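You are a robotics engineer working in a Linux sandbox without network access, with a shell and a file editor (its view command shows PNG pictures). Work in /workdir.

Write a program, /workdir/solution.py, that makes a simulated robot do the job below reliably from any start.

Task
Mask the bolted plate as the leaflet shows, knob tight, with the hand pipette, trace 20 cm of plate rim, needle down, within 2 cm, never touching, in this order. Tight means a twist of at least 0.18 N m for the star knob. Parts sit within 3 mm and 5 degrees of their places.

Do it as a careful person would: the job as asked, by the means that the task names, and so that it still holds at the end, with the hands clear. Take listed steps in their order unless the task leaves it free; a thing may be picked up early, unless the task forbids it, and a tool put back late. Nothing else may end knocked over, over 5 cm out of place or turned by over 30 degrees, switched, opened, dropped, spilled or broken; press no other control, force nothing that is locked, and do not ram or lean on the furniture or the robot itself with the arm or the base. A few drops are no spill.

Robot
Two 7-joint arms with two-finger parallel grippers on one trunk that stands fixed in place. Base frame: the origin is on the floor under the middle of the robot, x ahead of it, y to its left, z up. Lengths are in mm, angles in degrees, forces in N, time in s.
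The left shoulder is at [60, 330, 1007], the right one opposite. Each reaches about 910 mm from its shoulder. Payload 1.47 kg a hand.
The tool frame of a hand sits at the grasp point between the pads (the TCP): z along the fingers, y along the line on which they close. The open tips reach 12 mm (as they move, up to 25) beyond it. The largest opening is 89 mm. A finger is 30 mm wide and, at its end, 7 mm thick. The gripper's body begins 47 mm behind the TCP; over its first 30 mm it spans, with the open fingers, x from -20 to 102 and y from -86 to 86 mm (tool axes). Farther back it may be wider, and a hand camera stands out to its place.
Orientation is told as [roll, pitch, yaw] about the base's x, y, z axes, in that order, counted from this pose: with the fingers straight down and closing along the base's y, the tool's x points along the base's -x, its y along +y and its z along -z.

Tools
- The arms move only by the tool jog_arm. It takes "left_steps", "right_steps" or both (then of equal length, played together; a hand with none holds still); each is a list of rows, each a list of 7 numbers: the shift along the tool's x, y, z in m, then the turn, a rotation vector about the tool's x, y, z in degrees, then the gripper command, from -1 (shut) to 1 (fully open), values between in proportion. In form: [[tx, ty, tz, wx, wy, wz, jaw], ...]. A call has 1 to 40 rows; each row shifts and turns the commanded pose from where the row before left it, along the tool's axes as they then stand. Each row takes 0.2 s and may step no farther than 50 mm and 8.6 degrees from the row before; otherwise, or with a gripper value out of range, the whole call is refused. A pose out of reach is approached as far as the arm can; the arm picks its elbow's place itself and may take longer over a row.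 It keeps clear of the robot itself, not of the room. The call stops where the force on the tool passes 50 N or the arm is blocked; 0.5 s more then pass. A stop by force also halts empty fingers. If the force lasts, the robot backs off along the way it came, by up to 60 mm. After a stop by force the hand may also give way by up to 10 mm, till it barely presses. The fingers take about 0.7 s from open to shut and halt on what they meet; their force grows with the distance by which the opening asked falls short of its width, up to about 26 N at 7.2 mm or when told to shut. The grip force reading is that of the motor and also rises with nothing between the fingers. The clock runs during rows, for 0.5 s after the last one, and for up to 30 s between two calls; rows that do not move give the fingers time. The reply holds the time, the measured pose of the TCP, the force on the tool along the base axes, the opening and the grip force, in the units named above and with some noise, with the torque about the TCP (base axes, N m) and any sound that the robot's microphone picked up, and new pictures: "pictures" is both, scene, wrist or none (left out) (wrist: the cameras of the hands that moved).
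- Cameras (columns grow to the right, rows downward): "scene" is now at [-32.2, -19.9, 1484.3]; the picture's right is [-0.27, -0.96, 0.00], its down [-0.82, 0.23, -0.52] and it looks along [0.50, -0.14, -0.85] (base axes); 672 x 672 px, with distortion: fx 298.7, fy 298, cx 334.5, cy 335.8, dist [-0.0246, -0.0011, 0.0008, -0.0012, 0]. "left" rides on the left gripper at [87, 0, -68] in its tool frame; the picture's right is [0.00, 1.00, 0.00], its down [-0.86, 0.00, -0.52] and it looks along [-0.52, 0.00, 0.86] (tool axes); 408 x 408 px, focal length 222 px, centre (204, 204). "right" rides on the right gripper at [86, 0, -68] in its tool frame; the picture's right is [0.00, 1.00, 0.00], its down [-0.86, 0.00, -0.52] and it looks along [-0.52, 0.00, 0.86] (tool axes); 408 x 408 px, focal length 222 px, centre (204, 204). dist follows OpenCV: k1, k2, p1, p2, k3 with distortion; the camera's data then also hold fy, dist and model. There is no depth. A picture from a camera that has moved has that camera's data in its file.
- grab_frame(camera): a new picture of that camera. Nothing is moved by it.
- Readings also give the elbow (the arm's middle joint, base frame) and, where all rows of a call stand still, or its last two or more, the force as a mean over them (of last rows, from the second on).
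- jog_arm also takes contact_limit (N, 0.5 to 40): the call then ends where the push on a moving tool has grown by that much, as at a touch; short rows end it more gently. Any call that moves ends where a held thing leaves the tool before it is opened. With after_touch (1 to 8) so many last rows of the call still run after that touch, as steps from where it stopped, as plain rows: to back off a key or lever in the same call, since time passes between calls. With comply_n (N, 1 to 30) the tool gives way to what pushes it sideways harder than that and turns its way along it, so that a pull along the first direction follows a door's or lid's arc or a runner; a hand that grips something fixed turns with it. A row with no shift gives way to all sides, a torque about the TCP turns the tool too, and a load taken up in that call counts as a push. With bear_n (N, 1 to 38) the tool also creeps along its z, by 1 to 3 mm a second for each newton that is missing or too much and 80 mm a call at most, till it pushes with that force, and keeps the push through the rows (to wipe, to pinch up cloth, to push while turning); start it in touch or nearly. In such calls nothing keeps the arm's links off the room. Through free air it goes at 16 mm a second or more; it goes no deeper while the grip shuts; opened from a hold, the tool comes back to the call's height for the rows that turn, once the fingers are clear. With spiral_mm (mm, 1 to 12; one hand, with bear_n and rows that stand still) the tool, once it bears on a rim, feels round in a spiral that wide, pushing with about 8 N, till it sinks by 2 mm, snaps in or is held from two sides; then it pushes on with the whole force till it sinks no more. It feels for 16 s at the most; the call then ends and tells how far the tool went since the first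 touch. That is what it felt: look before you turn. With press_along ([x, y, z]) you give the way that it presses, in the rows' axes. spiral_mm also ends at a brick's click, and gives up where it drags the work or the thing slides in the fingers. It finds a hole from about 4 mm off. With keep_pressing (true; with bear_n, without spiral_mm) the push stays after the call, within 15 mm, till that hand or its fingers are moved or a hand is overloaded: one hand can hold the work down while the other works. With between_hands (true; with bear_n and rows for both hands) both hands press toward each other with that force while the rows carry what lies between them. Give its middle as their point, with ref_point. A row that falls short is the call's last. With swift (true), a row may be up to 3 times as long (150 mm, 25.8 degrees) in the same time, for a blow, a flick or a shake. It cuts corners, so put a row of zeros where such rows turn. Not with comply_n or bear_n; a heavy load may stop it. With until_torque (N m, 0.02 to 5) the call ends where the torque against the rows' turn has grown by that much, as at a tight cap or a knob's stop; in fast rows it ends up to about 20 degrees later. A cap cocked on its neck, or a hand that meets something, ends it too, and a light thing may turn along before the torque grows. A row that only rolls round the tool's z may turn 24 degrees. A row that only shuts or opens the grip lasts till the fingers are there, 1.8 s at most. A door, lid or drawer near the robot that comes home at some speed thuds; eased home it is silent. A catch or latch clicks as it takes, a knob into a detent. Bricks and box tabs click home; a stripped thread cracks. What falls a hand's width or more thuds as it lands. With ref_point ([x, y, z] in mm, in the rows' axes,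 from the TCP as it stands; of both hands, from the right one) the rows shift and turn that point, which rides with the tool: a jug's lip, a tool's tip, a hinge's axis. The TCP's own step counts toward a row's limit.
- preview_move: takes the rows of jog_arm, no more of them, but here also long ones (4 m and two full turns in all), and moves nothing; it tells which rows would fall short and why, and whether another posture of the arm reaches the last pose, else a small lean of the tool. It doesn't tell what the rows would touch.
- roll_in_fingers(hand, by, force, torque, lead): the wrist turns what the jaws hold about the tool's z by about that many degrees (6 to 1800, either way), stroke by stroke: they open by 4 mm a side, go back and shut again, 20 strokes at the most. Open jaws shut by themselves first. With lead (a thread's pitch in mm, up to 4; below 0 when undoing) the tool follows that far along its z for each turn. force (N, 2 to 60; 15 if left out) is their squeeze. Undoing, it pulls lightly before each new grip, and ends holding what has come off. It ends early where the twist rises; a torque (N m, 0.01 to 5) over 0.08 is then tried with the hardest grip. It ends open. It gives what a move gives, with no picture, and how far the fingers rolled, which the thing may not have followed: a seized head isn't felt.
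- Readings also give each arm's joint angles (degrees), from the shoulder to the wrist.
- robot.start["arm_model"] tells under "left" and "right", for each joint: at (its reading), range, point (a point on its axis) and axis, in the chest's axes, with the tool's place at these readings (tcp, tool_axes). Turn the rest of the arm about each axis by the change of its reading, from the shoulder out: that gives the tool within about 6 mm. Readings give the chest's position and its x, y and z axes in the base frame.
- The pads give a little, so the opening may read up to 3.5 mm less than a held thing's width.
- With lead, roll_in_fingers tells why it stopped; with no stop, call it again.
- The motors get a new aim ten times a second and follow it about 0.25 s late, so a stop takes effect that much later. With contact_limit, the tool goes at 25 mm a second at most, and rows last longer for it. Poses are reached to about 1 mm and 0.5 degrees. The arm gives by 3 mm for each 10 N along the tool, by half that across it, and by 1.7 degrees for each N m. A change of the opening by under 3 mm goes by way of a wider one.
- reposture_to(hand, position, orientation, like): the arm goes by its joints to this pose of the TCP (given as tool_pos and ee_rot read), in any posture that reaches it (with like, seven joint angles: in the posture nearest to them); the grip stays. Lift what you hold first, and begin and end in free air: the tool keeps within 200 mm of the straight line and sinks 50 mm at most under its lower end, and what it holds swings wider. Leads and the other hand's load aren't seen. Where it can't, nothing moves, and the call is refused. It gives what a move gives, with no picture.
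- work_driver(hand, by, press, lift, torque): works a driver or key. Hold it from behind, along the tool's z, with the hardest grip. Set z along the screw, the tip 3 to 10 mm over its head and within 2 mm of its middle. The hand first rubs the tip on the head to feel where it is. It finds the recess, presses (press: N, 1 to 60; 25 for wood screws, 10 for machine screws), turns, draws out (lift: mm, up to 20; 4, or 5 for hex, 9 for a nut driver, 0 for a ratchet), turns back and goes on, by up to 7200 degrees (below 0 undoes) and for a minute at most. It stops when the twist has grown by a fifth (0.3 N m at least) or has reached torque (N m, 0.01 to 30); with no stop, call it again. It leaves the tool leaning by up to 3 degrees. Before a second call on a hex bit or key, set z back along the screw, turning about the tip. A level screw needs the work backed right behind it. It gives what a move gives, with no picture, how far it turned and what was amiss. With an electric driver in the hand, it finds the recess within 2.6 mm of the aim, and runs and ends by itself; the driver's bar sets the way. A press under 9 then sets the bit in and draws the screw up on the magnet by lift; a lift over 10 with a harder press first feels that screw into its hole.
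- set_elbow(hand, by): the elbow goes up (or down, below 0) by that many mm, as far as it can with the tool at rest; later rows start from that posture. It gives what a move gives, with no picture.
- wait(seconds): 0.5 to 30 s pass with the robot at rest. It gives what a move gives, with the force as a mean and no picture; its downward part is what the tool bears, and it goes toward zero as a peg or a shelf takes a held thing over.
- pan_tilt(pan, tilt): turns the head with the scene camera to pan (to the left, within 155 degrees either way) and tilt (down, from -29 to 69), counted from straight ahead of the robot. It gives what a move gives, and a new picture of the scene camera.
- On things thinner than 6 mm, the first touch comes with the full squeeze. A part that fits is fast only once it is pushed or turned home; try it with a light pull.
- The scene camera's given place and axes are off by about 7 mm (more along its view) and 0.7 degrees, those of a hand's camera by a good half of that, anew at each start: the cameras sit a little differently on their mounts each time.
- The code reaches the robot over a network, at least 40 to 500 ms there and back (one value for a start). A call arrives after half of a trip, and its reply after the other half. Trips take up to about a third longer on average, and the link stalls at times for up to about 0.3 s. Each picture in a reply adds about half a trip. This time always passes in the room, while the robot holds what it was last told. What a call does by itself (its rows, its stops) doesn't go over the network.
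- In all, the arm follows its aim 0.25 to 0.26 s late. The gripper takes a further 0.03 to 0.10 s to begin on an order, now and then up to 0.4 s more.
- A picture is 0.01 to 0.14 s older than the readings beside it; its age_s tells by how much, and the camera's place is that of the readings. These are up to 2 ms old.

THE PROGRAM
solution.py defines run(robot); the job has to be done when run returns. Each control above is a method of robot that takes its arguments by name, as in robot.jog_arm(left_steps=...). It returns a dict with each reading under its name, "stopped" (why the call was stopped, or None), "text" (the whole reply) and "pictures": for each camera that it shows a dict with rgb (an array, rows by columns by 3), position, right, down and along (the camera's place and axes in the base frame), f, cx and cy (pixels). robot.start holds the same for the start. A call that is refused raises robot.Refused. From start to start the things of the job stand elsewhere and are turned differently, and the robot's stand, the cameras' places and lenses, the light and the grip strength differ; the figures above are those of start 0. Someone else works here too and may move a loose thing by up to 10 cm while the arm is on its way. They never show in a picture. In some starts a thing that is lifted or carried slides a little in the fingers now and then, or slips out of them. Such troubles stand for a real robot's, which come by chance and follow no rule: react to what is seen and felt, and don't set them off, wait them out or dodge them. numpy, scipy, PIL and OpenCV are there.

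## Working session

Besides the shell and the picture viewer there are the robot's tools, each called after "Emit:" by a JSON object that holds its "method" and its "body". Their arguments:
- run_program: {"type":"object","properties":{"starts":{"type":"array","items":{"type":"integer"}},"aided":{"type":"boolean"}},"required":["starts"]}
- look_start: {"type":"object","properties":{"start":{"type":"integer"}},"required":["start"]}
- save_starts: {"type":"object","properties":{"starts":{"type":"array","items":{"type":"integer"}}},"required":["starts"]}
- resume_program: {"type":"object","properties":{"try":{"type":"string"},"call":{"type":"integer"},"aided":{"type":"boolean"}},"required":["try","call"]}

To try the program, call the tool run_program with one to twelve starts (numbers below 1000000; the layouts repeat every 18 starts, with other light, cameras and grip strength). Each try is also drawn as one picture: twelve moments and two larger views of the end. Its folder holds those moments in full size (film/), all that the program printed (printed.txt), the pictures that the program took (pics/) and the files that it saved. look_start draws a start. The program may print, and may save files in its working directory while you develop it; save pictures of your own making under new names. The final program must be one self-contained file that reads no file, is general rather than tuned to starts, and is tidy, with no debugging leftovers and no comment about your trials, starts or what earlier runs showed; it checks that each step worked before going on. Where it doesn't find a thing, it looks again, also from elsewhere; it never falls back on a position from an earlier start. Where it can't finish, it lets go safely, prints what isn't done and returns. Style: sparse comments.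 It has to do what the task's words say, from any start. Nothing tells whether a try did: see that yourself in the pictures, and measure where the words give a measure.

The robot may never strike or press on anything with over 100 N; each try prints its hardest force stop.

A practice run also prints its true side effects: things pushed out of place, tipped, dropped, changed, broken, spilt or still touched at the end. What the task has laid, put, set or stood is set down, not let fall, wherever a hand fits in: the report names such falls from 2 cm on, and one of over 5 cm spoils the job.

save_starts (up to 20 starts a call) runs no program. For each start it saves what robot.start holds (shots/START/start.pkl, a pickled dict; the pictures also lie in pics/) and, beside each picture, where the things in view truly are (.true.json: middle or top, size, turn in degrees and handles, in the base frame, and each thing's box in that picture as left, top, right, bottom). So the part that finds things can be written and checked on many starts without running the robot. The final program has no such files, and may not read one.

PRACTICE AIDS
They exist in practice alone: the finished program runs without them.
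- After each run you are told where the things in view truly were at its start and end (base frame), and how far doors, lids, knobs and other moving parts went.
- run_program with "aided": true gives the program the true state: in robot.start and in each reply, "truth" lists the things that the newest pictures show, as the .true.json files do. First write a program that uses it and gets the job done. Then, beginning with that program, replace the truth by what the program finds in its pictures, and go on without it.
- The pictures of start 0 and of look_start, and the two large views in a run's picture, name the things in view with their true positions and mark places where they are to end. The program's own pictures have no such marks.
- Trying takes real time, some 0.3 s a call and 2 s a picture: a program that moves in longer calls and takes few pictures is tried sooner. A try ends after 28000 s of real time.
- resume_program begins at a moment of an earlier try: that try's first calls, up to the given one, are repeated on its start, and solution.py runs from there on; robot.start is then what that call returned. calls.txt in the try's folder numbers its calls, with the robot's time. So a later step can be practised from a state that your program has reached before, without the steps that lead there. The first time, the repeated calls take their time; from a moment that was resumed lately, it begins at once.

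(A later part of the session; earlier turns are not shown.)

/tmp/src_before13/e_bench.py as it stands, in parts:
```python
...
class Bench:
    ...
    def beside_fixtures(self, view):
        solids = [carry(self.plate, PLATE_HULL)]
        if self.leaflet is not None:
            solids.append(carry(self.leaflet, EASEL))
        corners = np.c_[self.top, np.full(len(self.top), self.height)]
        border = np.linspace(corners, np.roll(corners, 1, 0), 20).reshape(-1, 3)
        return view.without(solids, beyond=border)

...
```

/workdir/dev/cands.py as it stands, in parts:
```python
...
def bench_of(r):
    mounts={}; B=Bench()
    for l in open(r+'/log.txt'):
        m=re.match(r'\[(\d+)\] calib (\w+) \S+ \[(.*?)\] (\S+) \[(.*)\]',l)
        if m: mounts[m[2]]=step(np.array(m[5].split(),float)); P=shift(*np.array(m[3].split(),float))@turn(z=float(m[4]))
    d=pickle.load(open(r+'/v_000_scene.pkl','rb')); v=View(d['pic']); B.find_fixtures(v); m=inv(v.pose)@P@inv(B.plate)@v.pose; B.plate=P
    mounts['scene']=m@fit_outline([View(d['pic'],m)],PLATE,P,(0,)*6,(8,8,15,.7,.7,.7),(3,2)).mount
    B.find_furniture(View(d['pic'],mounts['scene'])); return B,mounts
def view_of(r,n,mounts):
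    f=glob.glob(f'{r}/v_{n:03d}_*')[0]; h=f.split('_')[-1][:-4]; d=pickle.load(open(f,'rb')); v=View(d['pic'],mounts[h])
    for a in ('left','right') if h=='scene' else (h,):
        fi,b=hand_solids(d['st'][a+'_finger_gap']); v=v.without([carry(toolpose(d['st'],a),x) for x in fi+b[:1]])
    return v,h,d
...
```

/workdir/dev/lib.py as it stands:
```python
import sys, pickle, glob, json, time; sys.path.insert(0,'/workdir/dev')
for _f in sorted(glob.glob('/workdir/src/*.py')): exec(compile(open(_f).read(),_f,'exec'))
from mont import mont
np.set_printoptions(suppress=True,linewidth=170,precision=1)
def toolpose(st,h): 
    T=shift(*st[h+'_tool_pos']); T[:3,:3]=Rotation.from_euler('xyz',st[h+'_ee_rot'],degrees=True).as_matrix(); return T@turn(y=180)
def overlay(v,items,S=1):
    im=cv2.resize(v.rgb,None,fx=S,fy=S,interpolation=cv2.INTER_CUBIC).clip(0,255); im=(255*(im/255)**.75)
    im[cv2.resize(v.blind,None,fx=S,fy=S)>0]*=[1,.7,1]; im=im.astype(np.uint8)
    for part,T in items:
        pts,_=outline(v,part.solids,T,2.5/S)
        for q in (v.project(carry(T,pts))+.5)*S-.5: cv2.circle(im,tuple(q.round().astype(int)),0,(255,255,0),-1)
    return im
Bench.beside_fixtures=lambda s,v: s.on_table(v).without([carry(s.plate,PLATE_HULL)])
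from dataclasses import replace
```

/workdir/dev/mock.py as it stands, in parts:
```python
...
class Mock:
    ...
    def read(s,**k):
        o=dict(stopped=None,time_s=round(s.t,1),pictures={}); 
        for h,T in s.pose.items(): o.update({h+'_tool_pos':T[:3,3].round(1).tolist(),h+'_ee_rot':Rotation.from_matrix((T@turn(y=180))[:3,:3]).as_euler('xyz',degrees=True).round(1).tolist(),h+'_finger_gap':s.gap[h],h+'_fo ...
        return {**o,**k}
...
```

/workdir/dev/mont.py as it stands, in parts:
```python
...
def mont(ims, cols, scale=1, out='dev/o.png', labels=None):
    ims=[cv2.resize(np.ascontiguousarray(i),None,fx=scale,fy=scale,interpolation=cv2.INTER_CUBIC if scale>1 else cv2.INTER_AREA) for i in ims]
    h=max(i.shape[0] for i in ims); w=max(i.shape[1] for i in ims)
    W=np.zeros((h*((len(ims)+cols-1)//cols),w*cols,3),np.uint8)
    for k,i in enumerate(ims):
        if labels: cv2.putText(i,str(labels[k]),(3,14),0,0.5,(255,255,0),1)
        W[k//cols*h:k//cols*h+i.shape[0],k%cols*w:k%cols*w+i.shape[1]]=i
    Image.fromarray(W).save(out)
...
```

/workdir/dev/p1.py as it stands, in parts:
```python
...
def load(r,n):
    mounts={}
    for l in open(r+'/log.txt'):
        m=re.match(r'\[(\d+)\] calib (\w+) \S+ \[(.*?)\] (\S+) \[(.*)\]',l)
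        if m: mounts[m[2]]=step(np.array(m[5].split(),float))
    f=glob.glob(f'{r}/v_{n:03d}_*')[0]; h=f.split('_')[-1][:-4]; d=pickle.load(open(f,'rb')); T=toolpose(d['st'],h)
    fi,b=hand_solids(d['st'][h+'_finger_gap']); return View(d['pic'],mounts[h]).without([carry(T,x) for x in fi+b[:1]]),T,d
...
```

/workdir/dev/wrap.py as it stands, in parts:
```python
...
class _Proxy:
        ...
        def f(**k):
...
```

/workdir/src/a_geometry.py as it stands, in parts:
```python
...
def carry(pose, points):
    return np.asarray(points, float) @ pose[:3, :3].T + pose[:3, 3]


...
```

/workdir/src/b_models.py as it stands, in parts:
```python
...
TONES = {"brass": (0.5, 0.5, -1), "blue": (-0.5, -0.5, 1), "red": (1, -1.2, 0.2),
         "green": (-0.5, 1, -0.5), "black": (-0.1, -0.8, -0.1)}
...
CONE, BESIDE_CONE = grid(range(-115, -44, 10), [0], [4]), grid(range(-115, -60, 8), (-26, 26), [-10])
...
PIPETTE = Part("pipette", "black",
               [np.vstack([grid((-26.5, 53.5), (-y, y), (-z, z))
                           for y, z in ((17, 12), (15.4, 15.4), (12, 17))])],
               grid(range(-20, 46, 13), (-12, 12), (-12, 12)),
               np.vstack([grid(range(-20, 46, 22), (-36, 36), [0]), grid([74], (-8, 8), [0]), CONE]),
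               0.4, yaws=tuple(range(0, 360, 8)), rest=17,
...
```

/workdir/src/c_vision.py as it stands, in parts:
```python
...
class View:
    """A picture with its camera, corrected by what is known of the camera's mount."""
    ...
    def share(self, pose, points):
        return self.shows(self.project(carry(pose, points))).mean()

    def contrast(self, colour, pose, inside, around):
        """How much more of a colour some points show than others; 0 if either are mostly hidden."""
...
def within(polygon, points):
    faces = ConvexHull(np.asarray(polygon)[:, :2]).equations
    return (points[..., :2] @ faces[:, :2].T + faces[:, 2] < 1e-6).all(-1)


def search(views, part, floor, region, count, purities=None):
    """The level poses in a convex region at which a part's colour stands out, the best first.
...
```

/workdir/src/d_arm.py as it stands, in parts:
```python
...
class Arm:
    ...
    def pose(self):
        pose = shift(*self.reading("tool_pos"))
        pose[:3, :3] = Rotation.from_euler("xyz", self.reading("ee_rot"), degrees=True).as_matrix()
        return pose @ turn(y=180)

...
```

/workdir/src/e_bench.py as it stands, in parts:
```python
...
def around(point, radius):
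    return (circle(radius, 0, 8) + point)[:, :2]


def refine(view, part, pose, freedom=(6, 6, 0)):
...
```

```bash
cd /workdir && cat > /tmp/t.py <<'E'
exec(open('/workdir/dev/cands.py').read().split("if __name__")[0])
ims=[]
r='runs/018_start41'; B,m=bench_of(r)
for n in (63,64,65,67):
    v,h,d=view_of(r,n,m); w=B.beside_fixtures(v); reg=around([395,-448,0],150)
    F=[refine(w,PIPETTE,p) for p in search([w],PIPETTE,B.height+17,reg,4)]
    print(n,h,[(f.pose[:3,3],round(f.borne,2),round(w.contrast('black',f.pose,BESIDE_CONE,CONE),2),w.share(f.pose,PIPETTE.inside).round(2),w.share(f.pose,CONE),round(w.contrast('black',f.pose,PIPETTE.inside,PIPETTE.around),2)) for f in F])
    if h!='scene': ims.append(overlay(w,[(PIPETTE,f.pose) for f in F[:1]]))
for r,n in (('runs/018_start43',30),('runs/018_start43',31),('runs/018_start44',26),('runs/018_start44',94),('runs/018_start42',59)): ims.append(overlay(View(pickle.load(open(glob.glob(f'{r}/v_{n:03d}*')[0],'rb'))['pic']),[]))
mont(ims,4,.8)
E
python3 /tmp/t.py
```

```text
63 right [(array([ 392.8, -448.5,  756.1]), np.float64(0.77), np.float32(0.33), np.float64(1.0), np.float64(1.0), np.float32(0.82))]
64 right [(array([ 395. , -447.6,  756.1]), np.float64(0.78), np.float32(0.01), np.float64(1.0), np.float64(1.0), np.float32(0.93)), (array([ 308.9, -570.7,  756.1]), np.float64(0.23), np.float32(0.07), np.float64(0.17), np.float64(0.875), 0.0)]
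65 scene [(array([ 335.7, -426.4,  756.1]), np.float64(0.64), np.float32(0.0), np.float64(0.75), np.float64(1.0), np.float32(0.93)), (array([ 402. , -442.2,  756.1]), np.float64(0.65), np.float32(-0.0), np.float64(0.79), np.float64(1.0), np.float32(0.91))]
67 right [(array([ 395. , -448. ,  756.1]), np.float64(0.76), np.float32(0.37), np.float64(1.0), np.float64(1.0), np.float32(0.47)), (array([ 335.2, -497.7,  756.1]), np.float64(0.19), np.float32(-0.0), np.float64(1.0), np.float64(0.875), np.float32(0.4))]
```

View /workdir/dev/o.png

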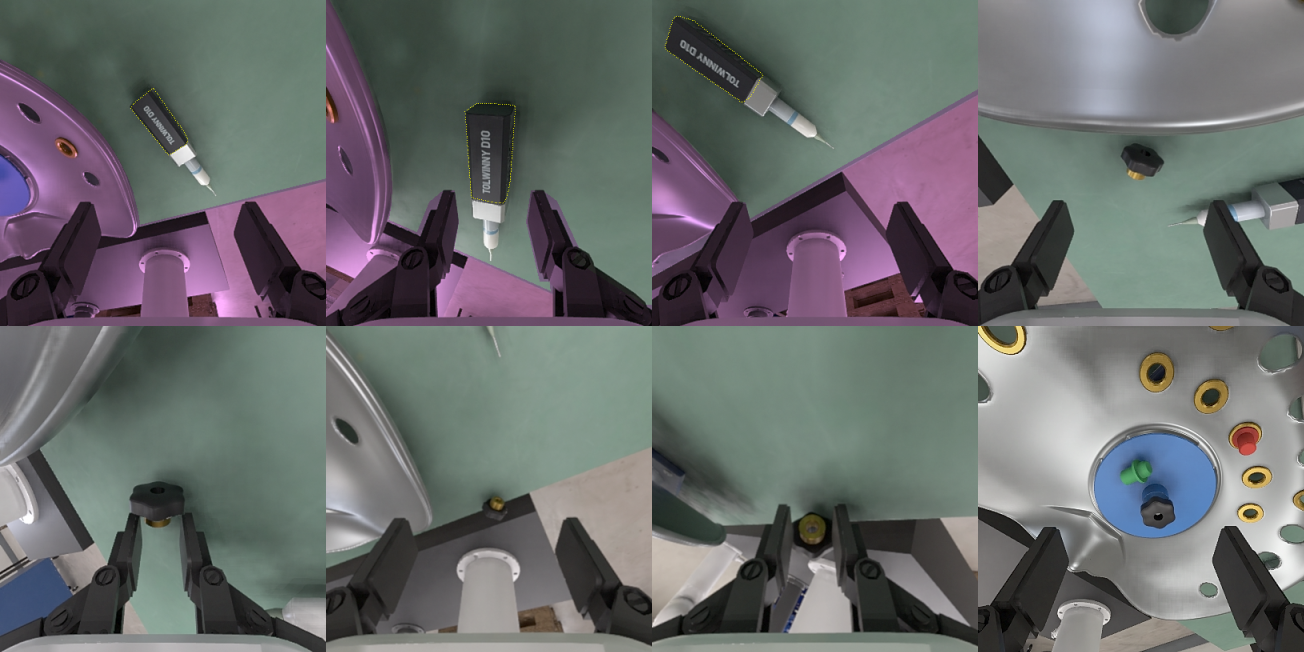

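```bash
cd /workdir && cat > dev/c6.py <<'E'
exec(open('/workdir/dev/cands.py').read().split("if __name__")[0])
TONES['white']=(.7,0,.3)
def one(r):
    try: B,mounts=bench_of(r)
    except Exception as e: return []
    out=[]; L=open(r+'/log.txt').read()
    ns={0}|{int(m[1])+k for m in re.finditer(r'\[(\d+)\] plan (knob|pipette)',L) for k in (-1,0)}
    for n in sorted(ns)[:7]:
        try: v,h,d=view_of(r,n,mounts)
        except Exception: continue
        w=B.beside_fixtures(v); reg=B.top if h=='scene' else around(toolpose(d['st'],h)[:3,3],220)
        t=[t for t in d['truth'] or [] if 'pipette' in t['name']]
        for rough in search([w],PIPETTE,B.height+17,reg,4):
            f=refine(w,PIPETTE,rough)
            if f.borne<.45 or w.share(f.pose,PIPETTE.inside)<=.7 or not within(B.top,rough[:3,3]): continue
            err=norm(carry(f.pose,[-48.5,0,0])-t[0]['centre']) if t else 999
            out.append((r[5:],n,h,round(err),round(f.borne,2),round(float(w.contrast('black',f.pose,BESIDE_CONE,CONE)),2),round(float(w.contrast('white',f.pose,CONE,BESIDE_CONE)),2)))
    return out
from multiprocessing import Pool
R=sum(Pool(2).map(one,sorted(glob.glob('runs/01[235678]_*'))),[]); pickle.dump(R,open('/tmp/c6.pkl','wb'))
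T=[x for x in R if x[3]<15]; F=[x for x in R if x[3]>=15]
print(len(T),'true; lowest white:',*sorted(T,key=lambda x:x[-1])[:10],sep='\n'); print('lowest old',sorted(x[-2] for x in T)[:20]); print('lowest borne',sorted(float(x[4]) for x in T)[:20])
print(len(F),'false; highest white:',*sorted(F,key=lambda x:-x[-1])[:12],sep='\n')
E
timeout 570 python3 dev/c6.py | sed 's/np.float64//g'
```

```text
130
true; lowest white:
('018_start23', 94, 'right', 1, (0.88), 0.41, 0.41)
('018_start41', 67, 'right', 1, (0.76), 0.37, 0.45)
('013_start26', 0, 'scene', 4, (0.78), 0.36, 0.48)
('016_start18', 56, 'right', 0, (0.86), 0.37, 0.48)
('016_start18', 57, 'right', 1, (0.85), 0.43, 0.49)
('016_start32', 57, 'right', 1, (0.83), 0.42, 0.5)
('015_start32', 15, 'right', 1, (0.91), 0.41, 0.51)
('016_start18', 0, 'scene', 2, (0.7), 0.38, 0.51)
('015_start32', 97, 'right', 1, (0.81), 0.44, 0.52)
('016_start14', 15, 'right', 1, (0.9), 0.37, 0.52)
lowest old [0.01, 0.01, 0.28, 0.29, 0.3, 0.33, 0.34, 0.34, 0.34, 0.34, 0.35, 0.36, 0.36, 0.36, 0.36, 0.37, 0.37, 0.37, 0.37, 0.38]
lowest borne [0.69, 0.69, 0.7, 0.71, 0.72, 0.72, 0.73, 0.74, 0.74, 0.76, 0.76, 0.76, 0.76, 0.76, 0.76, 0.76, 0.76, 0.77, 0.77, 0.77]
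14
false; highest white:
('013_start33', 0, 'scene', 24, (0.58), 0.53, 0.67)
('016_start22', 0, 'scene', 634, (0.7), 0.39, 0.66)
('013_start29', 0, 'scene', 567, (0.45), 0.02, 0.03)
('016_start31', 17, 'right', 161, (0.52), 0.01, 0.01)
('012_start6', 0, 'scene', 126, (0.79), -0.0, 0.0)
('015_start23', 0, 'scene', 69, (0.49), -0.01, -0.01)
('016_start39', 0, 'scene', 576, (0.46), -0.02, -0.02)
('018_start41', 0, 'scene', 86, (0.47), -0.0, -0.02)
('013_start26', 56, 'right', 124, (0.86), -0.03, -0.03)
('015_start23', 0, 'scene', 568, (0.63), 0.0, -0.04)
('018_start23', 0, 'scene', 568, (0.53), 0.0, -0.04)
('018_start23', 0, 'scene', 70, (0.49), -0.02, -0.05)
```

```bash
cd /workdir && wc -l src/*.py && cat src/a_geometry.py src/b_models.py
```

```text
  109 src/a_geometry.py
  204 src/b_models.py
  252 src/c_vision.py
  199 src/d_arm.py
  152 src/e_bench.py
  557 src/f_job.py
 1473 total
"""Masks the seat plate as its leaflet shows, then traces its rim with the pipette.

Lengths are in mm, angles in degrees, and a pose is a 4 x 4 matrix in the base frame.
"""
import itertools
import re
from collections import namedtuple
from contextlib import suppress
from dataclasses import dataclass
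from functools import cached_property, lru_cache, partial

import cv2
import numpy as np
from numpy.linalg import inv, norm
from scipy.interpolate import CubicSpline, RBFInterpolator
from scipy.ndimage import gaussian_filter1d, map_coordinates
from scipy.optimize import least_squares
from scipy.spatial import ConvexHull, cKDTree
from scipy.spatial.transform import Rotation


class Trouble(Exception):
    """A step did not work."""


class Astray(Trouble):
    """A part is not where it should be, and was last known near a point."""

    def __init__(self, part, point, why):
        super().__init__(f"the {part.name} {why}")
        self.part, self.point = part, point


# Geometry

def shift(x=0.0, y=0.0, z=0.0):
    pose = np.eye(4)
    pose[:3, 3] = x, y, z
    return pose


def turn(x=0.0, y=0.0, z=0.0):
    pose = np.eye(4)
    pose[:3, :3] = cv2.Rodrigues(np.radians([x, y, z], dtype=float))[0]
    return pose


def step(six):
    return shift(*six[:3]) @ turn(*six[3:])


def difference(a, b):
    """The shift and turn that lead from pose a to pose b, in the axes of a."""
    d = inv(a) @ b
    return np.r_[d[:3, 3], Rotation.from_matrix(d[:3, :3]).as_rotvec(degrees=True)]


def distance(a, b):
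    return norm(a[:3, 3] - b[:3, 3])


def carry(pose, points):
    return np.asarray(points, float) @ pose[:3, :3].T + pose[:3, 3]


def swing(axis):
    """The least turn that takes z to this direction."""
    pivot = np.cross([0, 0, 1.0], axis)
    angle = np.degrees(np.arctan2(norm(pivot), axis[2]))
    return turn(*(pivot * angle / max(norm(pivot), 1e-9)))


def heading(vector):
    return np.degrees(np.arctan2(vector[1], vector[0]))


def wrap(angle):
    return (angle + 180) % 360 - 180


def polar(radius, angle, z):
    radius, angle, z = np.broadcast_arrays(radius, np.radians(angle), z)
    return np.stack([radius * np.cos(angle), radius * np.sin(angle), z], -1)


def circle(radius, z, count):
    return polar(radius, np.arange(count) * 360 / count, z)


def drum(radius, bottom, top, top_radius=None, sides=32):
    return np.vstack([circle(radius, bottom, sides), circle(top_radius or radius, top, sides)])


def grid(xs, ys, zs):
    return np.array(list(itertools.product(xs, ys, zs)), float)


def skin(solids, spacing=5.0):
    """Points spread over the faces of convex solids."""
    points = []
    for solid in solids:
        for a, b, c in solid[ConvexHull(solid).simplices]:
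            count = int(max(norm(b - a), norm(c - a), norm(c - b)) / spacing) + 2
            u, v = np.mgrid[0:1:count * 1j, 0:1:count * 1j].reshape(2, -1, 1)
            points.append(a + u * (b - a) + u * v * (c - b))
    points = np.vstack(points)
    return points[np.unique((points / spacing).round(), axis=0, return_index=True)[1]]


# The things

TABLE = 740.0
WORKSPACE = np.array([(120, -950), (1020, -950), (1020, 700), (120, 700)], float)
HELD = turn(x=180)
TIPS = 24.0
TONES = {"brass": (0.5, 0.5, -1), "blue": (-0.5, -0.5, 1), "red": (1, -1.2, 0.2),
         "green": (-0.5, 1, -0.5), "black": (-0.1, -0.8, -0.1)}

Hold = namedtuple("Hold", "grip width opening")


@dataclass(eq=False)
class Part:
    """A kind of thing, in its own axes, with z up as it rests."""
    name: str
    colour: str
    solids: list            # the convex pieces that have this colour
    inside: np.ndarray      # points that show this colour
    around: np.ndarray      # points that do not
    contrast: float
    yaws: tuple = (0,)
    rest: float = 0.0       # height of the origin over the table
    extras: tuple = ()      # pieces of other colours
    width: float = 0.0      # finger gap when it is held
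    opening: float = 0.0
    grip_height: float = 0.0
    spins: tuple = tuple(range(0, 360, 15))
    leans: tuple = (0,)
    handle: tuple = ()      # height and width of a piece that leaves room for a second hand
    tumbles: tuple = ()     # how it may lie after a fall, as turns about its z, y and x
    faces: tuple = ()       # pieces that stand out against the rest when it is held
    play: tuple = (0.3, 0, 3, 0, 4, 0)  # how far a picture may move it between the fingers

    @cached_property
    def cloud(self):
        return skin([*self.solids, *self.extras])

    @cached_property
    def middle(self):
        return shift(z=(self.cloud[:, 2].min() + self.cloud[:, 2].max()) / 2)

    @property
    def holds(self):
        """Straight from above, or else slanted for a longer reach."""
        beyond = self.grip_height - TIPS
        return [Hold(shift(z=TIPS) @ turn(y=pitch) @ shift(z=beyond + 0.3 * abs(pitch)) @ HELD,
                     self.width, self.opening) for pitch in (0, 20, -20)]

    @property
    def hold(self):
        return self.holds[0]

    @property
    def makeshifts(self):
        """Holds by the edge of the pads, for when it lies on its side or upside down."""
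        if not self.handle:
            return []
        height, width = self.handle
        return [Hold(shift(11 * np.sign(pitch), 0, TIPS - 3.5) @ turn(y=pitch) @ shift(z=-height),
                     width, width + 12) for pitch in (0, -40, 40, -60, 60, -76, 76, -90, 90)]


def upright(grip):
    return grip[2, 2] < -0.7


def tumbles(tilts):
    return ((0, 0, 0), (0, 180, 0), *itertools.product(range(0, 360, 45), tilts, [0]))


def bung(colour, stem, flange):
    plug = np.vstack([drum(stem - 3, -10.7, -6, stem), circle(stem - 0.5, 0, 32)])
    return Part(colour + " bung", colour, [drum(stem, 2, 21, stem - 0.25), drum(flange, 0, 2), plug],
                circle(4, 10, 4), circle(23, 8, 8), 0.25, rest=16, width=2 * stem - 0.5,
                opening=2 * stem + 16, grip_height=29.5, handle=(1, 2 * flange - 0.5),
                tumbles=tumbles([104]))


def along_x(solid):
    return carry(turn(y=90), solid)


def ring_poses():
    rings = []
    for x, y, z, a, b in [(113.0, 0, 43.3, -0.433, 0), (104.0, 52.7, 43.5, -0.398, -0.129),
                          (78.0, 97.7, 43.8, -0.291, -0.226), (132.1, 99.3, 65.2, -0.902, -0.447),
                          (13.8, 184.1, 66.5, -0.082, -0.425)]:
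        rings += [shift(x, side * y, z) @ swing([a, side * b, 1]) for side in (1, -1)[:1 + (y > 0)]]
    return rings


def rim_profile():
    """Radius and height of the rim over the angle from the plate's back."""
    half = np.array([
        [0, 15, 30, 45, 60, 75, 90, 105, 120, 130, 140, 150, 160, 170, 180],
        [172.3, 178.4, 191.3, 204.1, 217.3, 229.2, 236.9, 239.8, 247.5, 249.5, 230.9, 199.1, 176.1,
         149.9, 143.1],
        [100.4, 97.7, 92.4, 87.9, 81.9, 77.3, 75.2, 72.8, 68.0, 60.2, 46.8, 32.2, 43.2, 61.2, 72.3],
    ]).T
    whole = np.vstack([half[:0:-1] * [-1, 1, 1], half])
    return CubicSpline(whole[:, 0], whole[:, 1:], bc_type="periodic")


def rim(angles, outward=0.0, upward=0.0):
    radius, height = RIM(angles).T
    return polar(radius + outward, angles, height + upward)


def bowl(points):
    radius, height = RIM(np.degrees(np.arctan2(points[:, 1], points[:, 0]))).T
    share = np.clip((norm(points[:, :2], axis=1) - 85) / (radius - 93), 0, 1)
    return 30 + (height + 3 - 30) * share ** 1.5


def dish_profile():
    """Height of the plate's upper face over its x and y."""
    known = np.vstack([circle(85, 30, 18), rim(np.arange(0, 360, 15), -8, 4),
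                       *(carry(ring, circle(24, -2, 10)) for ring in RINGS)])
    rest = RBFInterpolator(known[:, :2], known[:, 2] - bowl(known), kernel="linear")
    return lambda points: bowl(points) + rest(points[:, :2])


def plate_cloud():
    edge = rim(np.arange(0, 360, 1.2), 2.4)
    face = (np.linspace(0.1, 1, 45)[:, None, None] * edge[:, :2]).reshape(-1, 2)
    stud = carry(STUD, skin([drum(4, 30, STUD_TOP, sides=8)]))
    return np.vstack([np.c_[face, DISH(face)], edge, stud])


def hand_solids(gap):
    """The fingers, and the rest of the hand, as convex pieces in the tool frame."""
    half = gap / 2
    tip = np.sqrt(55 ** 2 - (half - 8.2) ** 2) - 30.1
    knee = [np.interp(gap, (0, 14, 30, 44, 89), values)
            for values in ((53, 59, 66, 72, 86), (-39, -41.5, -45.5, -50, -71))]
    blade = [(half, tip), (half + 7, tip), (half + 13, tip - 10), (half + 13, tip - 40),
             (half, tip - 40)]
    link = [(half + 4, tip - 40), (half + 16, tip - 45), knee, (50, -91), (20, -60)]
    fingers = [np.array([(x, side * y, z) for y, z in section for x in (-breadth, breadth)])
               for section, breadth in ((blade, 15), (link, 7.5)) for side in (1, -1)]
    body = [grid((-35, 35), (-55, 55), (-47, -140)), grid((35, 112), (-16, 16), (-64, -100)),
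            grid((-57, -32), (-25, 25), (-80, -122)), drum(45, -140, -290, sides=12)]
    return fingers, body


@lru_cache
def hand_clouds(gap):
    """Points on the finger blades, and on the rest of the hand."""
    fingers, body = hand_solids(gap)
    return skin(fingers[:2], 4), np.vstack([skin(fingers[2:]), skin(body, 12)])


STUD = shift(x=1.7)
STUD_TOP, DISC_SEAT, KNOB_SEAT = 71.3, 33.0, 55.0
THREAD_START, THREAD_PITCH = 63.0, 1.25
RINGS = ring_poses()
RIM = rim_profile()
DISH = dish_profile()
PLATE_CLOUD = plate_cloud()
PLATE_HULL = np.vstack([rim(np.arange(0, 360, 5), 5, 3), circle(120, 15, 12)])
BOARD = turn(y=27)
EASEL = np.vstack([carry(BOARD, grid([-12], (-222, 222), (0, 305))), grid([193], (-222, 222), [0])])
EASEL_CLOUD = skin([EASEL], 12)
RACK_PATCH = skin([drum(29, -9, -8)], 4)
NEEDLE_TIP = np.array([-151.5, 0, 0])
CONE, BESIDE_CONE = grid(range(-115, -44, 10), [0], [4]), grid(range(-115, -60, 8), (-26, 26), [-10])

PLATE = Part("plate", "brass", [carry(ring, drum(14, -1.7, 0)) for ring in RINGS],
             np.vstack([carry(ring, circle(10, 0, 4)) for ring in RINGS]),
             np.vstack([carry(ring, circle(23, 0, 4)) for ring in RINGS]), 0.12,
             yaws=tuple(range(0, 360, 5)))
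LEAFLET = Part("leaflet", "white", [EASEL],
               carry(BOARD, np.vstack([grid([0], (-198, 198), range(20, 290, 50)),
                                       grid([0], range(-180, 181, 40), (12, 285))])),
               carry(BOARD, np.vstack([grid([0], (-222, 222), range(20, 290, 50)),
                                       grid([0], range(-180, 181, 40), (-14, 311))])), 0.2,
               yaws=tuple(range(-48, 49, 4)))
DISC = Part("disc", "blue", [drum(74, 0, 2, sides=96)], circle(64, 2, 16), circle(86, 2, 16), 0.4,
            extras=(drum(16, 2, 22),), width=31, opening=54, grip_height=30,
            tumbles=((0, 0, 0), *itertools.product(range(0, 360, 90), [22], [0])),
            play=(2, 0, 3, 0, 4, 0))
KNOB = Part("knob", "black",
            [drum(16.6, 12.4, 21.6), *(drum(6.66, 12.4, 21.6, sides=16) + lobe
                                       for lobe in circle(12.13, 0, 6))],
            circle(10, 18, 6), circle(30, 14, 10), 0.3, extras=(drum(8, 0, 12.4),),
            width=33.6, opening=54, grip_height=33, spins=tuple(range(0, 360, 60)),
            handle=(4, 15.5), tumbles=((30, 0, 0), (30, 180, 0), *tumbles([70])))
RED, GREEN = bung("red", 7, 11.4), bung("green", 8.5, 12.8)
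PIPETTE = Part("pipette", "black",
               [np.vstack([grid((-26.5, 53.5), (-y, y), (-z, z))
                           for y, z in ((17, 12), (15.4, 15.4), (12, 17))])],
               grid(range(-20, 46, 13), (-12, 12), (-12, 12)),
               np.vstack([grid(range(-20, 46, 22), (-36, 36), [0]), grid([74], (-8, 8), [0]), CONE]),
               0.4, yaws=tuple(range(0, 360, 8)), rest=17,
               extras=(grid((-53, -26.5), (-17, 17), (-17, 17)), along_x(drum(10, -119, -53)),
                       along_x(drum(0.5, NEEDLE_TIP[0], -119, 5))),
               width=34, opening=50, grip_height=12, spins=(0,),
               leans=(0, -8, 8, -15, 15, -22, 22, -30, 30),
               tumbles=tuple(itertools.product([0], (0, -18, 18), (0, -35, 35))),
               faces=(grid((-26.5, 53.5), (-15, 15), (16.9, 17)),), play=(2, 0, 1, 0, 2, 0))
COUNTS = {DISC: 1, PIPETTE: 1, KNOB: 1, RED: 5, GREEN: 4}
```

```bash
cd /workdir && cat src/c_vision.py src/d_arm.py
```

```text
# Vision

Fit = namedtuple("Fit", "pose borne mount")


class View:
    """A picture with its camera, corrected by what is known of the camera's mount."""

    def __init__(self, picture, mount=np.eye(4)):
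        self.picture, self.mount = picture, mount
        self.rgb = picture["rgb"].astype(np.float32)
        told = shift(*picture["position"])
        told[:3, :3] = np.transpose([picture[axis] for axis in ("right", "down", "along")])
        self.pose = told @ mount
        self.focal = np.array([picture["f"], picture.get("fy", picture["f"])])
        self.centre = np.array([picture["cx"], picture["cy"]]) - 0.5
        self.dist = np.array(picture.get("dist", np.zeros(5)), float)
        self.blind = np.zeros(self.rgb.shape[:2], np.float32)

    def covered(self, solid):
        pixels = self.project(solid).clip(-9000, 9000).round().astype(np.int32)
        return cv2.fillConvexPoly(np.zeros_like(self.blind), cv2.convexHull(pixels), 1.0)

    def without(self, solids, beyond=None):
        """The same view, blind where the solids cover it, and beyond one more."""
        view = View(self.picture, self.mount)
        masks = [self.blind, *map(self.covered, solids)]
        view.blind = np.max(masks if beyond is None else masks + [1 - self.covered(beyond)], 0)
        return view

    def project(self, points, nudge=np.eye(4)):
        local = carry(inv(self.pose @ nudge), points)
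        x, y = (local[..., i] / np.maximum(local[..., 2], 5.0) for i in (0, 1))
        k1, k2, p1, p2, k3 = self.dist
        r = np.minimum(x * x + y * y, 3.0)
        gain = 1 + r * (k1 + r * (k2 + r * k3))
        bent = (x * gain + 2 * p1 * x * y + p2 * (r + 2 * x * x),
                y * gain + 2 * p2 * x * y + p1 * (r + 2 * y * y))
        return np.stack(bent, -1) * self.focal + self.centre

    def shows(self, pixels):
        inside = ((pixels > 3) & (pixels < np.array(self.blind.shape[::-1]) - 4)).all(-1)
        return inside & (sample(self.blind, pixels) < 0.01)

    def tone(self, colour):
        tone = self.rgb @ np.array(TONES[colour], np.float32)
        if colour == "black":  # lettering and glints are closed over
            return cv2.morphologyEx(tone, cv2.MORPH_CLOSE, np.ones((5, 5)))
        return tone

    def purity(self, colour):
        """Like tone, but its contrasts do not depend on the light."""
        if colour != "black" or self.blind.all():
            return np.log(self.rgb + 12) @ np.array(TONES[colour], np.float32)
        darkness = -np.log(self.rgb.max(-1) + 12)
        return np.clip(darkness - np.median(darkness[self.blind == 0]), -0.4, 0.7)

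    def share(self, pose, points):
        return self.shows(self.project(carry(pose, points))).mean()

    def contrast(self, colour, pose, inside, around):
        """How much more of a colour some points show than others; 0 if either are mostly hidden."""
        if min(self.share(pose, inside), self.share(pose, around)) < 0.4:
            return 0.0
        purity = self.purity(colour)
        inner, outer = (np.median(sample(purity, pixels[self.shows(pixels)]))
                        for pixels in (self.project(carry(pose, points)) for points in (inside, around)))
        return inner - outer


def sample(image, pixels):
    return map_coordinates(image, [pixels[..., 1], pixels[..., 0]], order=1, mode="nearest")


def lattice(corners, cell, pad=0):
    low, high = np.min(corners, 0), np.max(corners, 0)
    axes = [low[i] + cell * np.arange(-pad, int((high[i] - low[i]) / cell) + pad + 1) for i in (0, 1)]
    return np.stack(np.meshgrid(*axes, [0.0], indexing="ij"), -1)[:, :, 0]


def within(polygon, points):
    faces = ConvexHull(np.asarray(polygon)[:, :2]).equations
    return (points[..., :2] @ faces[:, :2].T + faces[:, 2] < 1e-6).all(-1)


def search(views, part, floor, region, count, purities=None):
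    """The level poses in a convex region at which a part's colour stands out, the best first.

    floor is the height at which it rests, or a function that tells it for each place.
    """
    size = norm(part.around, axis=1).max()
    cell = np.clip(size / 50, 3, 8)
    pad = int(size / cell) + 2
    wide = lattice(region, cell, pad)
    wide[..., 2] = floor(wide) if callable(floor) else floor
    plan = wide[pad:-pad, pad:-pad]
    rows, columns = plan.shape[:2]
    purities = [cv2.GaussianBlur(purity, (0, 0), 0.8)
                for purity in purities or [view.purity(part.colour) for view in views]]

    @lru_cache(None)
    def layer(z):
        total = 0
        for view, purity in zip(views, purities):
            pixels = view.project(wide + [0, 0, z])
            seen = view.shows(pixels)
            total += np.float32([sample(purity, pixels) * seen, seen]) / len(views)
        return total

    def mean(probes):
        total = np.zeros((2, rows, columns), np.float32)
        for x, y, z in probes:
            i, j = pad + round(x / cell), pad + round(y / cell)
            total += layer(2 * cell * round(z / cell / 2))[:, i:i + rows, j:j + columns]
        return total[0] / np.maximum(total[1], 1), total[1] / len(probes)

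    best, yaws = np.zeros((2, rows, columns))
    for yaw in part.yaws:
        (inner, seen), (outer, framed) = (mean(carry(turn(z=yaw), probes))
                                          for probes in (part.inside, part.around))
        share = np.minimum(seen, framed)
        score = (inner - outer) * np.sqrt(share) * (share > 0.3)
        yaws[score > best] = yaw
        best = np.maximum(best, score)
    best *= within(region, plan)
    poses = []
    while len(poses) < count and best.max() > part.contrast:
        peak = np.unravel_index(best.argmax(), best.shape)
        poses.append(shift(*plan[peak]) @ turn(z=yaws[peak]))
        best[norm((plan - plan[peak])[..., :2], axis=-1) < 0.6 * size + 10] = 0
    return poses


def inset(polygon, margin):
    centre, sides, angle = cv2.minAreaRect(np.float32(polygon))
    return cv2.boxPoints((centre, np.subtract(sides, 2 * margin), angle)).astype(float)


def tabletop(view, plate):
    """How much each pixel looks like the green table round the plate, from 0 to 1."""
    hues = cv2.blur(np.dstack([view.purity("green"), view.purity("blue")]), (3, 3))
    grey, around = (np.transpose([sample(hues[..., i], view.project(carry(plate, points)))
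                                  for i in (0, 1)])
                    for points in (circle(70, 30, 40), circle(330, 0, 90)))
    table = np.median(around[np.argsort(around[:, 0])[-40:]], 0)
    tolerance = 0.5 * norm(table - np.median(grey, 0))
    return np.exp(-(norm(hues - table, axis=-1) / tolerance) ** 4).astype(np.float32)


def outline(view, solids, pose, spacing=2.5):
    """Points on the visible outline of convex solids, with their outward normals in the picture."""
    points, normals, owners, hulls = [], [], [], []
    for number, solid in enumerate(solids):
        pixels = view.project(carry(pose, solid))
        a = cv2.convexHull(pixels.astype(np.float32), returnPoints=False)[:, 0]
        b = np.roll(a, -1)
        sides = pixels[b] - pixels[a]
        lengths = norm(sides, axis=1) + 1e-9
        outward = sides[:, ::-1] * [1, -1] / lengths[:, None]
        ends = np.r_[0, np.cumsum(lengths)]
        along = np.arange(0, ends[-1], np.clip(spacing, ends[-1] / 200, ends[-1] / 16))
        k = np.searchsorted(ends[:-1], along, "right") - 1
        share = ((along - ends[k]) / lengths[k])[:, None]
        points.append(solid[a[k]] * (1 - share) + solid[b[k]] * share)
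        normals.append(outward[k])
        owners.append(np.full(len(k), number))
        hulls.append((outward, (outward * pixels[a]).sum(1)))
    points, normals, owners = np.vstack(points), np.vstack(normals), np.concatenate(owners)
    pixels = view.project(carry(pose, points))
    keep = view.shows(pixels) & view.shows(pixels + 2 * normals)
    for number, (outward, offsets) in enumerate(hulls):
        keep &= (owners == number) | (((pixels + normals) @ outward.T - offsets).max(1) > 0.5)
    return points[keep], normals[keep]


def edges(view, tone, solids, pose, reach):
    """Pairs outline points with the nearby places where the tone falls off."""
    points, normals = outline(view, solids, pose)
    pixels = view.project(carry(pose, points))
    offsets = np.arange(-reach - 2, reach + 2.01, 0.25)
    profile = sample(tone, pixels[:, None] + normals[:, None] * offsets[:, None])
    fall = -4 * gaussian_filter1d(profile, 3, axis=1, order=1, mode="nearest")
    peak = (fall * np.exp(-0.5 * (offsets / (reach + 1)) ** 2)).argmax(1)
    strength = fall[np.arange(len(peak)), peak]
    near = abs(offsets - offsets[peak][:, None]) < 2.6
    weight = np.maximum(fall - 0.5 * strength[:, None], 0) * near + 1e-9
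    found = (weight * offsets).sum(1) / weight.sum(1)
    good = (strength > 2.0) & (abs(found) <= reach)
    places = pixels + normals * found[:, None]
    return points[good], places[good], normals[good], len(points)


def fit_outline(views, part, pose, freedom, slack=(0,) * 6, reaches=(8, 4, 2.5), faces=()):
    """Fits a part's pose to pictures, and tells what share of its outline they bear out.

    freedom is the likely error of the pose in its six own axes, slack that of the camera's mount.
    faces are pieces of the part that have outlines of their own.
    """
    scale = np.r_[freedom, slack].astype(float)
    free = np.flatnonzero(scale)
    shapes = [part.solids, *([face] for face in faces)]
    sights = [(view, view.tone(part.colour), shape) for view in views for shape in shapes]

    def poses(state):
        change = np.zeros(12)
        change[free] = state * scale[free]
        return pose @ part.middle @ step(change[:6]) @ inv(part.middle), step(change[6:])

    def misses(state):
        trial, nudge = poses(state)
        return np.concatenate([
            ((view.project(carry(trial, points), nudge) - places) * normals).sum(1)
            for (view, _, _), (points, places, normals, _) in zip(sights, pairs)])

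    def residuals(state):
        miss = misses(state) / (reach / 4)
        damped = np.arcsinh(miss) if reach > 4 else np.sign(miss) * np.sqrt(np.log1p(miss ** 2))
        return np.r_[damped * reach / 4, 0.5 * state]

    state = np.zeros(len(free))
    for reach in reaches:
        trial, nudge = poses(state)
        pairs = [edges(view, tone, shape, view.pose @ inv(view.pose @ nudge) @ trial, reach)
                 for view, tone, shape in sights]
        state = least_squares(residuals, state, max_nfev=20).x
    trial, nudge = poses(state)
    size = np.ptp(views[0].project(carry(trial, part.solids[0])), axis=0).max()
    hits = np.exp(-0.5 * (misses(state) / np.clip(size / 120, 1, 2.5)) ** 2).sum()
    return Fit(trial, hits / max(sum(pair[3] for pair in pairs), 12), nudge)


def fit_held(view, part, pose):
    """Fits the pose of a part between the fingers, where it may have slid down and tipped."""
    centre = pose @ part.middle
    down = -pose[2, :3] * [1, 0, 1] - [0, 0, part is not PIPETTE]
    down /= max(norm(down), 0.1)

    def merit(fit):
        change = difference(centre, fit.pose @ part.middle)
        slide = max(change[:3] @ down, 0)
        return (fit.borne - 0.004 * slide - 0.015 * norm(change[:3] - slide * down)
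                - 0.008 * abs(change[4]))

    fits = []
    for slide, tip in itertools.product((0, 4, 8, 12, 16), (0, -6, 6)):
        guess = centre @ shift(*slide * down) @ turn(y=tip) @ inv(part.middle)
        fits.append(fit_outline([view], part, guess, part.play, reaches=(7, 4, 2.5), faces=part.faces))
        if merit(fits[-1]) > 0.8:
            break
    return max(fits, key=merit)


# The arms

OPEN, ALOFT, HOVER = 89.0, 1080.0, 55.0
FOREARM_REACH, WRIST_BACK, WRIST_OFFSET = 640.0, 247.0, 76.0


class Rig:
    """The robot, with its latest readings and all that it has heard."""

    def __init__(self, robot):
        self.robot = robot
        self.readings = dict(robot.start)
        self.sounds = []

    def call(self, tool, **arguments):
        try:
            reply = getattr(self.robot, tool)(**arguments)
        except self.robot.Refused as refusal:
            raise Trouble(f"{tool} was refused: {refusal}") from refusal
        self.readings.update(reply)
        self.sounds += re.findall("snap|click|pop|crack|thud", str(reply.get("heard")))
        return reply

    @property
    def clicked(self):
        return self.sounds[-1:] in (["snap"], ["click"])

    @property
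    def popped(self):
        return self.sounds[-1:] == ["pop"]

    def picture(self, camera):
        return self.call("grab_frame", camera=camera)["pictures"][camera]


class Arm:
    def __init__(self, rig, side):
        self.rig, self.side = rig, side
        self.sign = 1 if side == "left" else -1
        joint = rig.readings["arm_model"][side]["point"][0]
        self.shoulder = np.add(rig.readings["chest position"], joint)
        self.opening = self.gap
        self.mount = np.eye(4)
        self.plate = None
        self.load = self.grip = self.source = None
        self.clasp = 0.0

    def reading(self, name):
        return np.array(self.rig.readings[f"{self.side}_{name}"], float)

    @property
    def pose(self):
        pose = shift(*self.reading("tool_pos"))
        pose[:3, :3] = Rotation.from_euler("xyz", self.reading("ee_rot"), degrees=True).as_matrix()
        return pose @ turn(y=180)

    @property
    def gap(self):
        return float(self.reading("finger_gap"))

    def stance(self, pose):
        """A pose as radius, bearing and height about the shoulder, lean, and twist of the wrist."""
        offset = pose[:3, 3] - self.shoulder
        lean = swing(-pose[:3, 2])
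        twist = wrap(heading((inv(lean) @ pose)[:, 0]) - heading(offset))
        return np.r_[norm(offset[:2]), heading(offset), pose[2, 3],
                     difference(np.eye(4), lean)[3:5], twist]

    def pose_at(self, stance):
        radius, bearing, z, lean_x, lean_y, twist = stance
        place = shift(*polar(radius, bearing, z) + self.shoulder * [1, 1, 0])
        return place @ turn(lean_x, lean_y) @ turn(z=bearing + twist) @ HELD

    def stretch(self, pose):
        """The distance from the shoulder to the wrist."""
        flange = carry(pose, [0, 0, -WRIST_BACK]) - self.shoulder
        along = flange @ pose[:3, 2]
        return np.hypot(along, np.sqrt(flange @ flange - along ** 2) - WRIST_OFFSET)

    def strain(self, pose):
        """How awkward a pose is for the arm; infinite where it cannot take it."""
        stretch, (*_, lean_x, lean_y, twist) = self.stretch(pose), self.stance(pose)
        if not 120 < stretch < FOREARM_REACH or abs(twist) > 148:
            return np.inf
        cramped = 220 + 1.5 * np.hypot(lean_x, lean_y)
        return (max(stretch - 540, cramped - stretch, 0) / 35) ** 2 + (twist / 95) ** 4

    def cloud(self, pose, loaded=True):
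        load = [carry(self.grip, self.load.cloud)] if self.load and loaded else []
        return carry(pose, np.vstack([*hand_clouds(round(self.gap)), *load]))

    def bringing(self, pose):
        """The tool pose that puts the held thing at this pose."""
        return pose @ inv(self.grip)

    def height_over(self, seat):
        return (inv(seat) @ self.pose @ self.grip)[2, 3]

    def solids(self):
        fingers, body = hand_solids(self.gap)
        return [carry(self.pose, solid) for solid in fingers + body[:1]]

    def look(self):
        return View(self.rig.picture(self.side), self.mount).without(self.solids())

    def jog(self, moves, **options):
        jaw = float(np.clip(2 * self.opening / OPEN - 1, -1, 1))
        rows = [[*map(float, np.r_[np.divide(move[:3], 1000), move[3:]]), jaw] for move in moves]
        reply = self.rig.call("jog_arm", **{self.side + "_steps": rows}, **options)
        if self.load and self.gap < 0.75 * self.clasp:
            part, self.load = self.load, None
            raise Astray(part, self.pose[:3, 3], "slipped out of the fingers")
        return reply

    def follow(self, poses, stride=40.0, **options):
        """Goes through the poses, and tells why it stopped short, if it did."""
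        moves = []
        for before, after in zip([self.pose, *poses], poses):
            whole = difference(before, after)
            count = int(max(norm(whole[:3]) / stride, norm(whole[3:]) / min(stride, 8))) + 1
            for n in range(count):
                moves.append(difference(step(whole * n / count), step(whole * (n + 1) / count)))
        for first in range(0, len(moves), 40):
            stopped = self.jog(moves[first:first + 40], **options)["stopped"]
            if stopped:
                return stopped
        return None

    def move(self, *poses, stride=40.0, **options):
        """Goes through free air."""
        stopped = self.follow(poses, stride, **options)
        if not stopped and distance(self.pose, poses[-1]) > 6:
            stopped = self.follow(poses[-1:], stride, **options)
        if stopped or distance(self.pose, poses[-1]) > 6:
            raise Trouble(f"the {self.side} hand fell short: {stopped or 'out of reach'}")

    def straighten(self):
        """Brings the elbow back over the arm, from where it strays, and unwinds the wrist."""
        rolls = abs(self.reading("joint angles")[::2])
        radius, bearing, z, _, _, twist = self.stance(self.pose)
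        tangled = rolls[1] > 60 or rolls.max() > 168 or abs(twist) > 152
        if tangled and z < ALOFT:
            self.follow([shift(z=ALOFT - z) @ self.pose])
        if tangled or (rolls[1] > 20 and z > ALOFT - 10):
            goal = self.pose_at((np.clip(radius, 350, 500), bearing, ALOFT, 0, 0, 0))
            angles = Rotation.from_matrix((goal @ turn(y=180))[:3, :3]).as_euler("xyz", degrees=True)
            with suppress(Trouble):
                self.rig.call("reposture_to", hand=self.side, position=goal[:3, 3].tolist(),
                              orientation=angles.tolist(),
                              like=[float(-self.sign * bearing), 0, 0, 110, 0, 75, 0])
        elif rolls[1] > 35:
            self.rig.call("set_elbow", hand=self.side, by=150)

    def set_opening(self, opening):
        if opening != self.opening:
            self.opening = opening
            self.jog([np.zeros(6)])

    def clutch(self, part, hold):
        """Shuts the fingers, and tells whether they now hold the part."""
        self.set_opening(0.0)
        if abs(self.gap / hold.width - 1) < 0.2:
            self.load, self.grip, self.clasp = part, hold.grip, self.gap
        else:
            self.set_opening(hold.opening)
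        return self.load is part

    def back_off(self, by=HOVER):
        self.move(self.pose @ shift(z=-by), stride=12)

    def give_up(self, why):
        self.back_off()
        raise Trouble(why)

    def roll(self, by, **options):
        """Turns what is between the fingers on its thread; tells how far, and why it stopped."""
        rolled = 0.0
        for _ in range(4):
            reply = self.rig.call("roll_in_fingers", hand=self.side, by=by, **options)
            rolled += reply["fingers rolled"]
            note('  roll', rolled, reply["stopped"], self.pose[:3, 3], self.gap)  # DEV
            if reply["stopped"]:
                break
        self.opening = self.gap
        return rolled, reply["stopped"] or ""

    def release(self):
        if self.load:
            self.load = None
            self.set_opening(self.gap + 10)

    def sweep(self, start, end):
        """Poses that lead from one stance to another, round the shoulder."""
        trial = [self.pose_at(stance) for stance in np.linspace(start, end, 6)]
        moves = np.array([difference(*pair) for pair in zip(trial, trial[1:])])
        rows = 5 * max(norm(moves[:, :3], axis=1).max() / 38, norm(moves[:, 3:], axis=1).max() / 7.6)
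        return [self.pose_at(stance) for stance in np.linspace(start, end, int(rows) + 2)]
```

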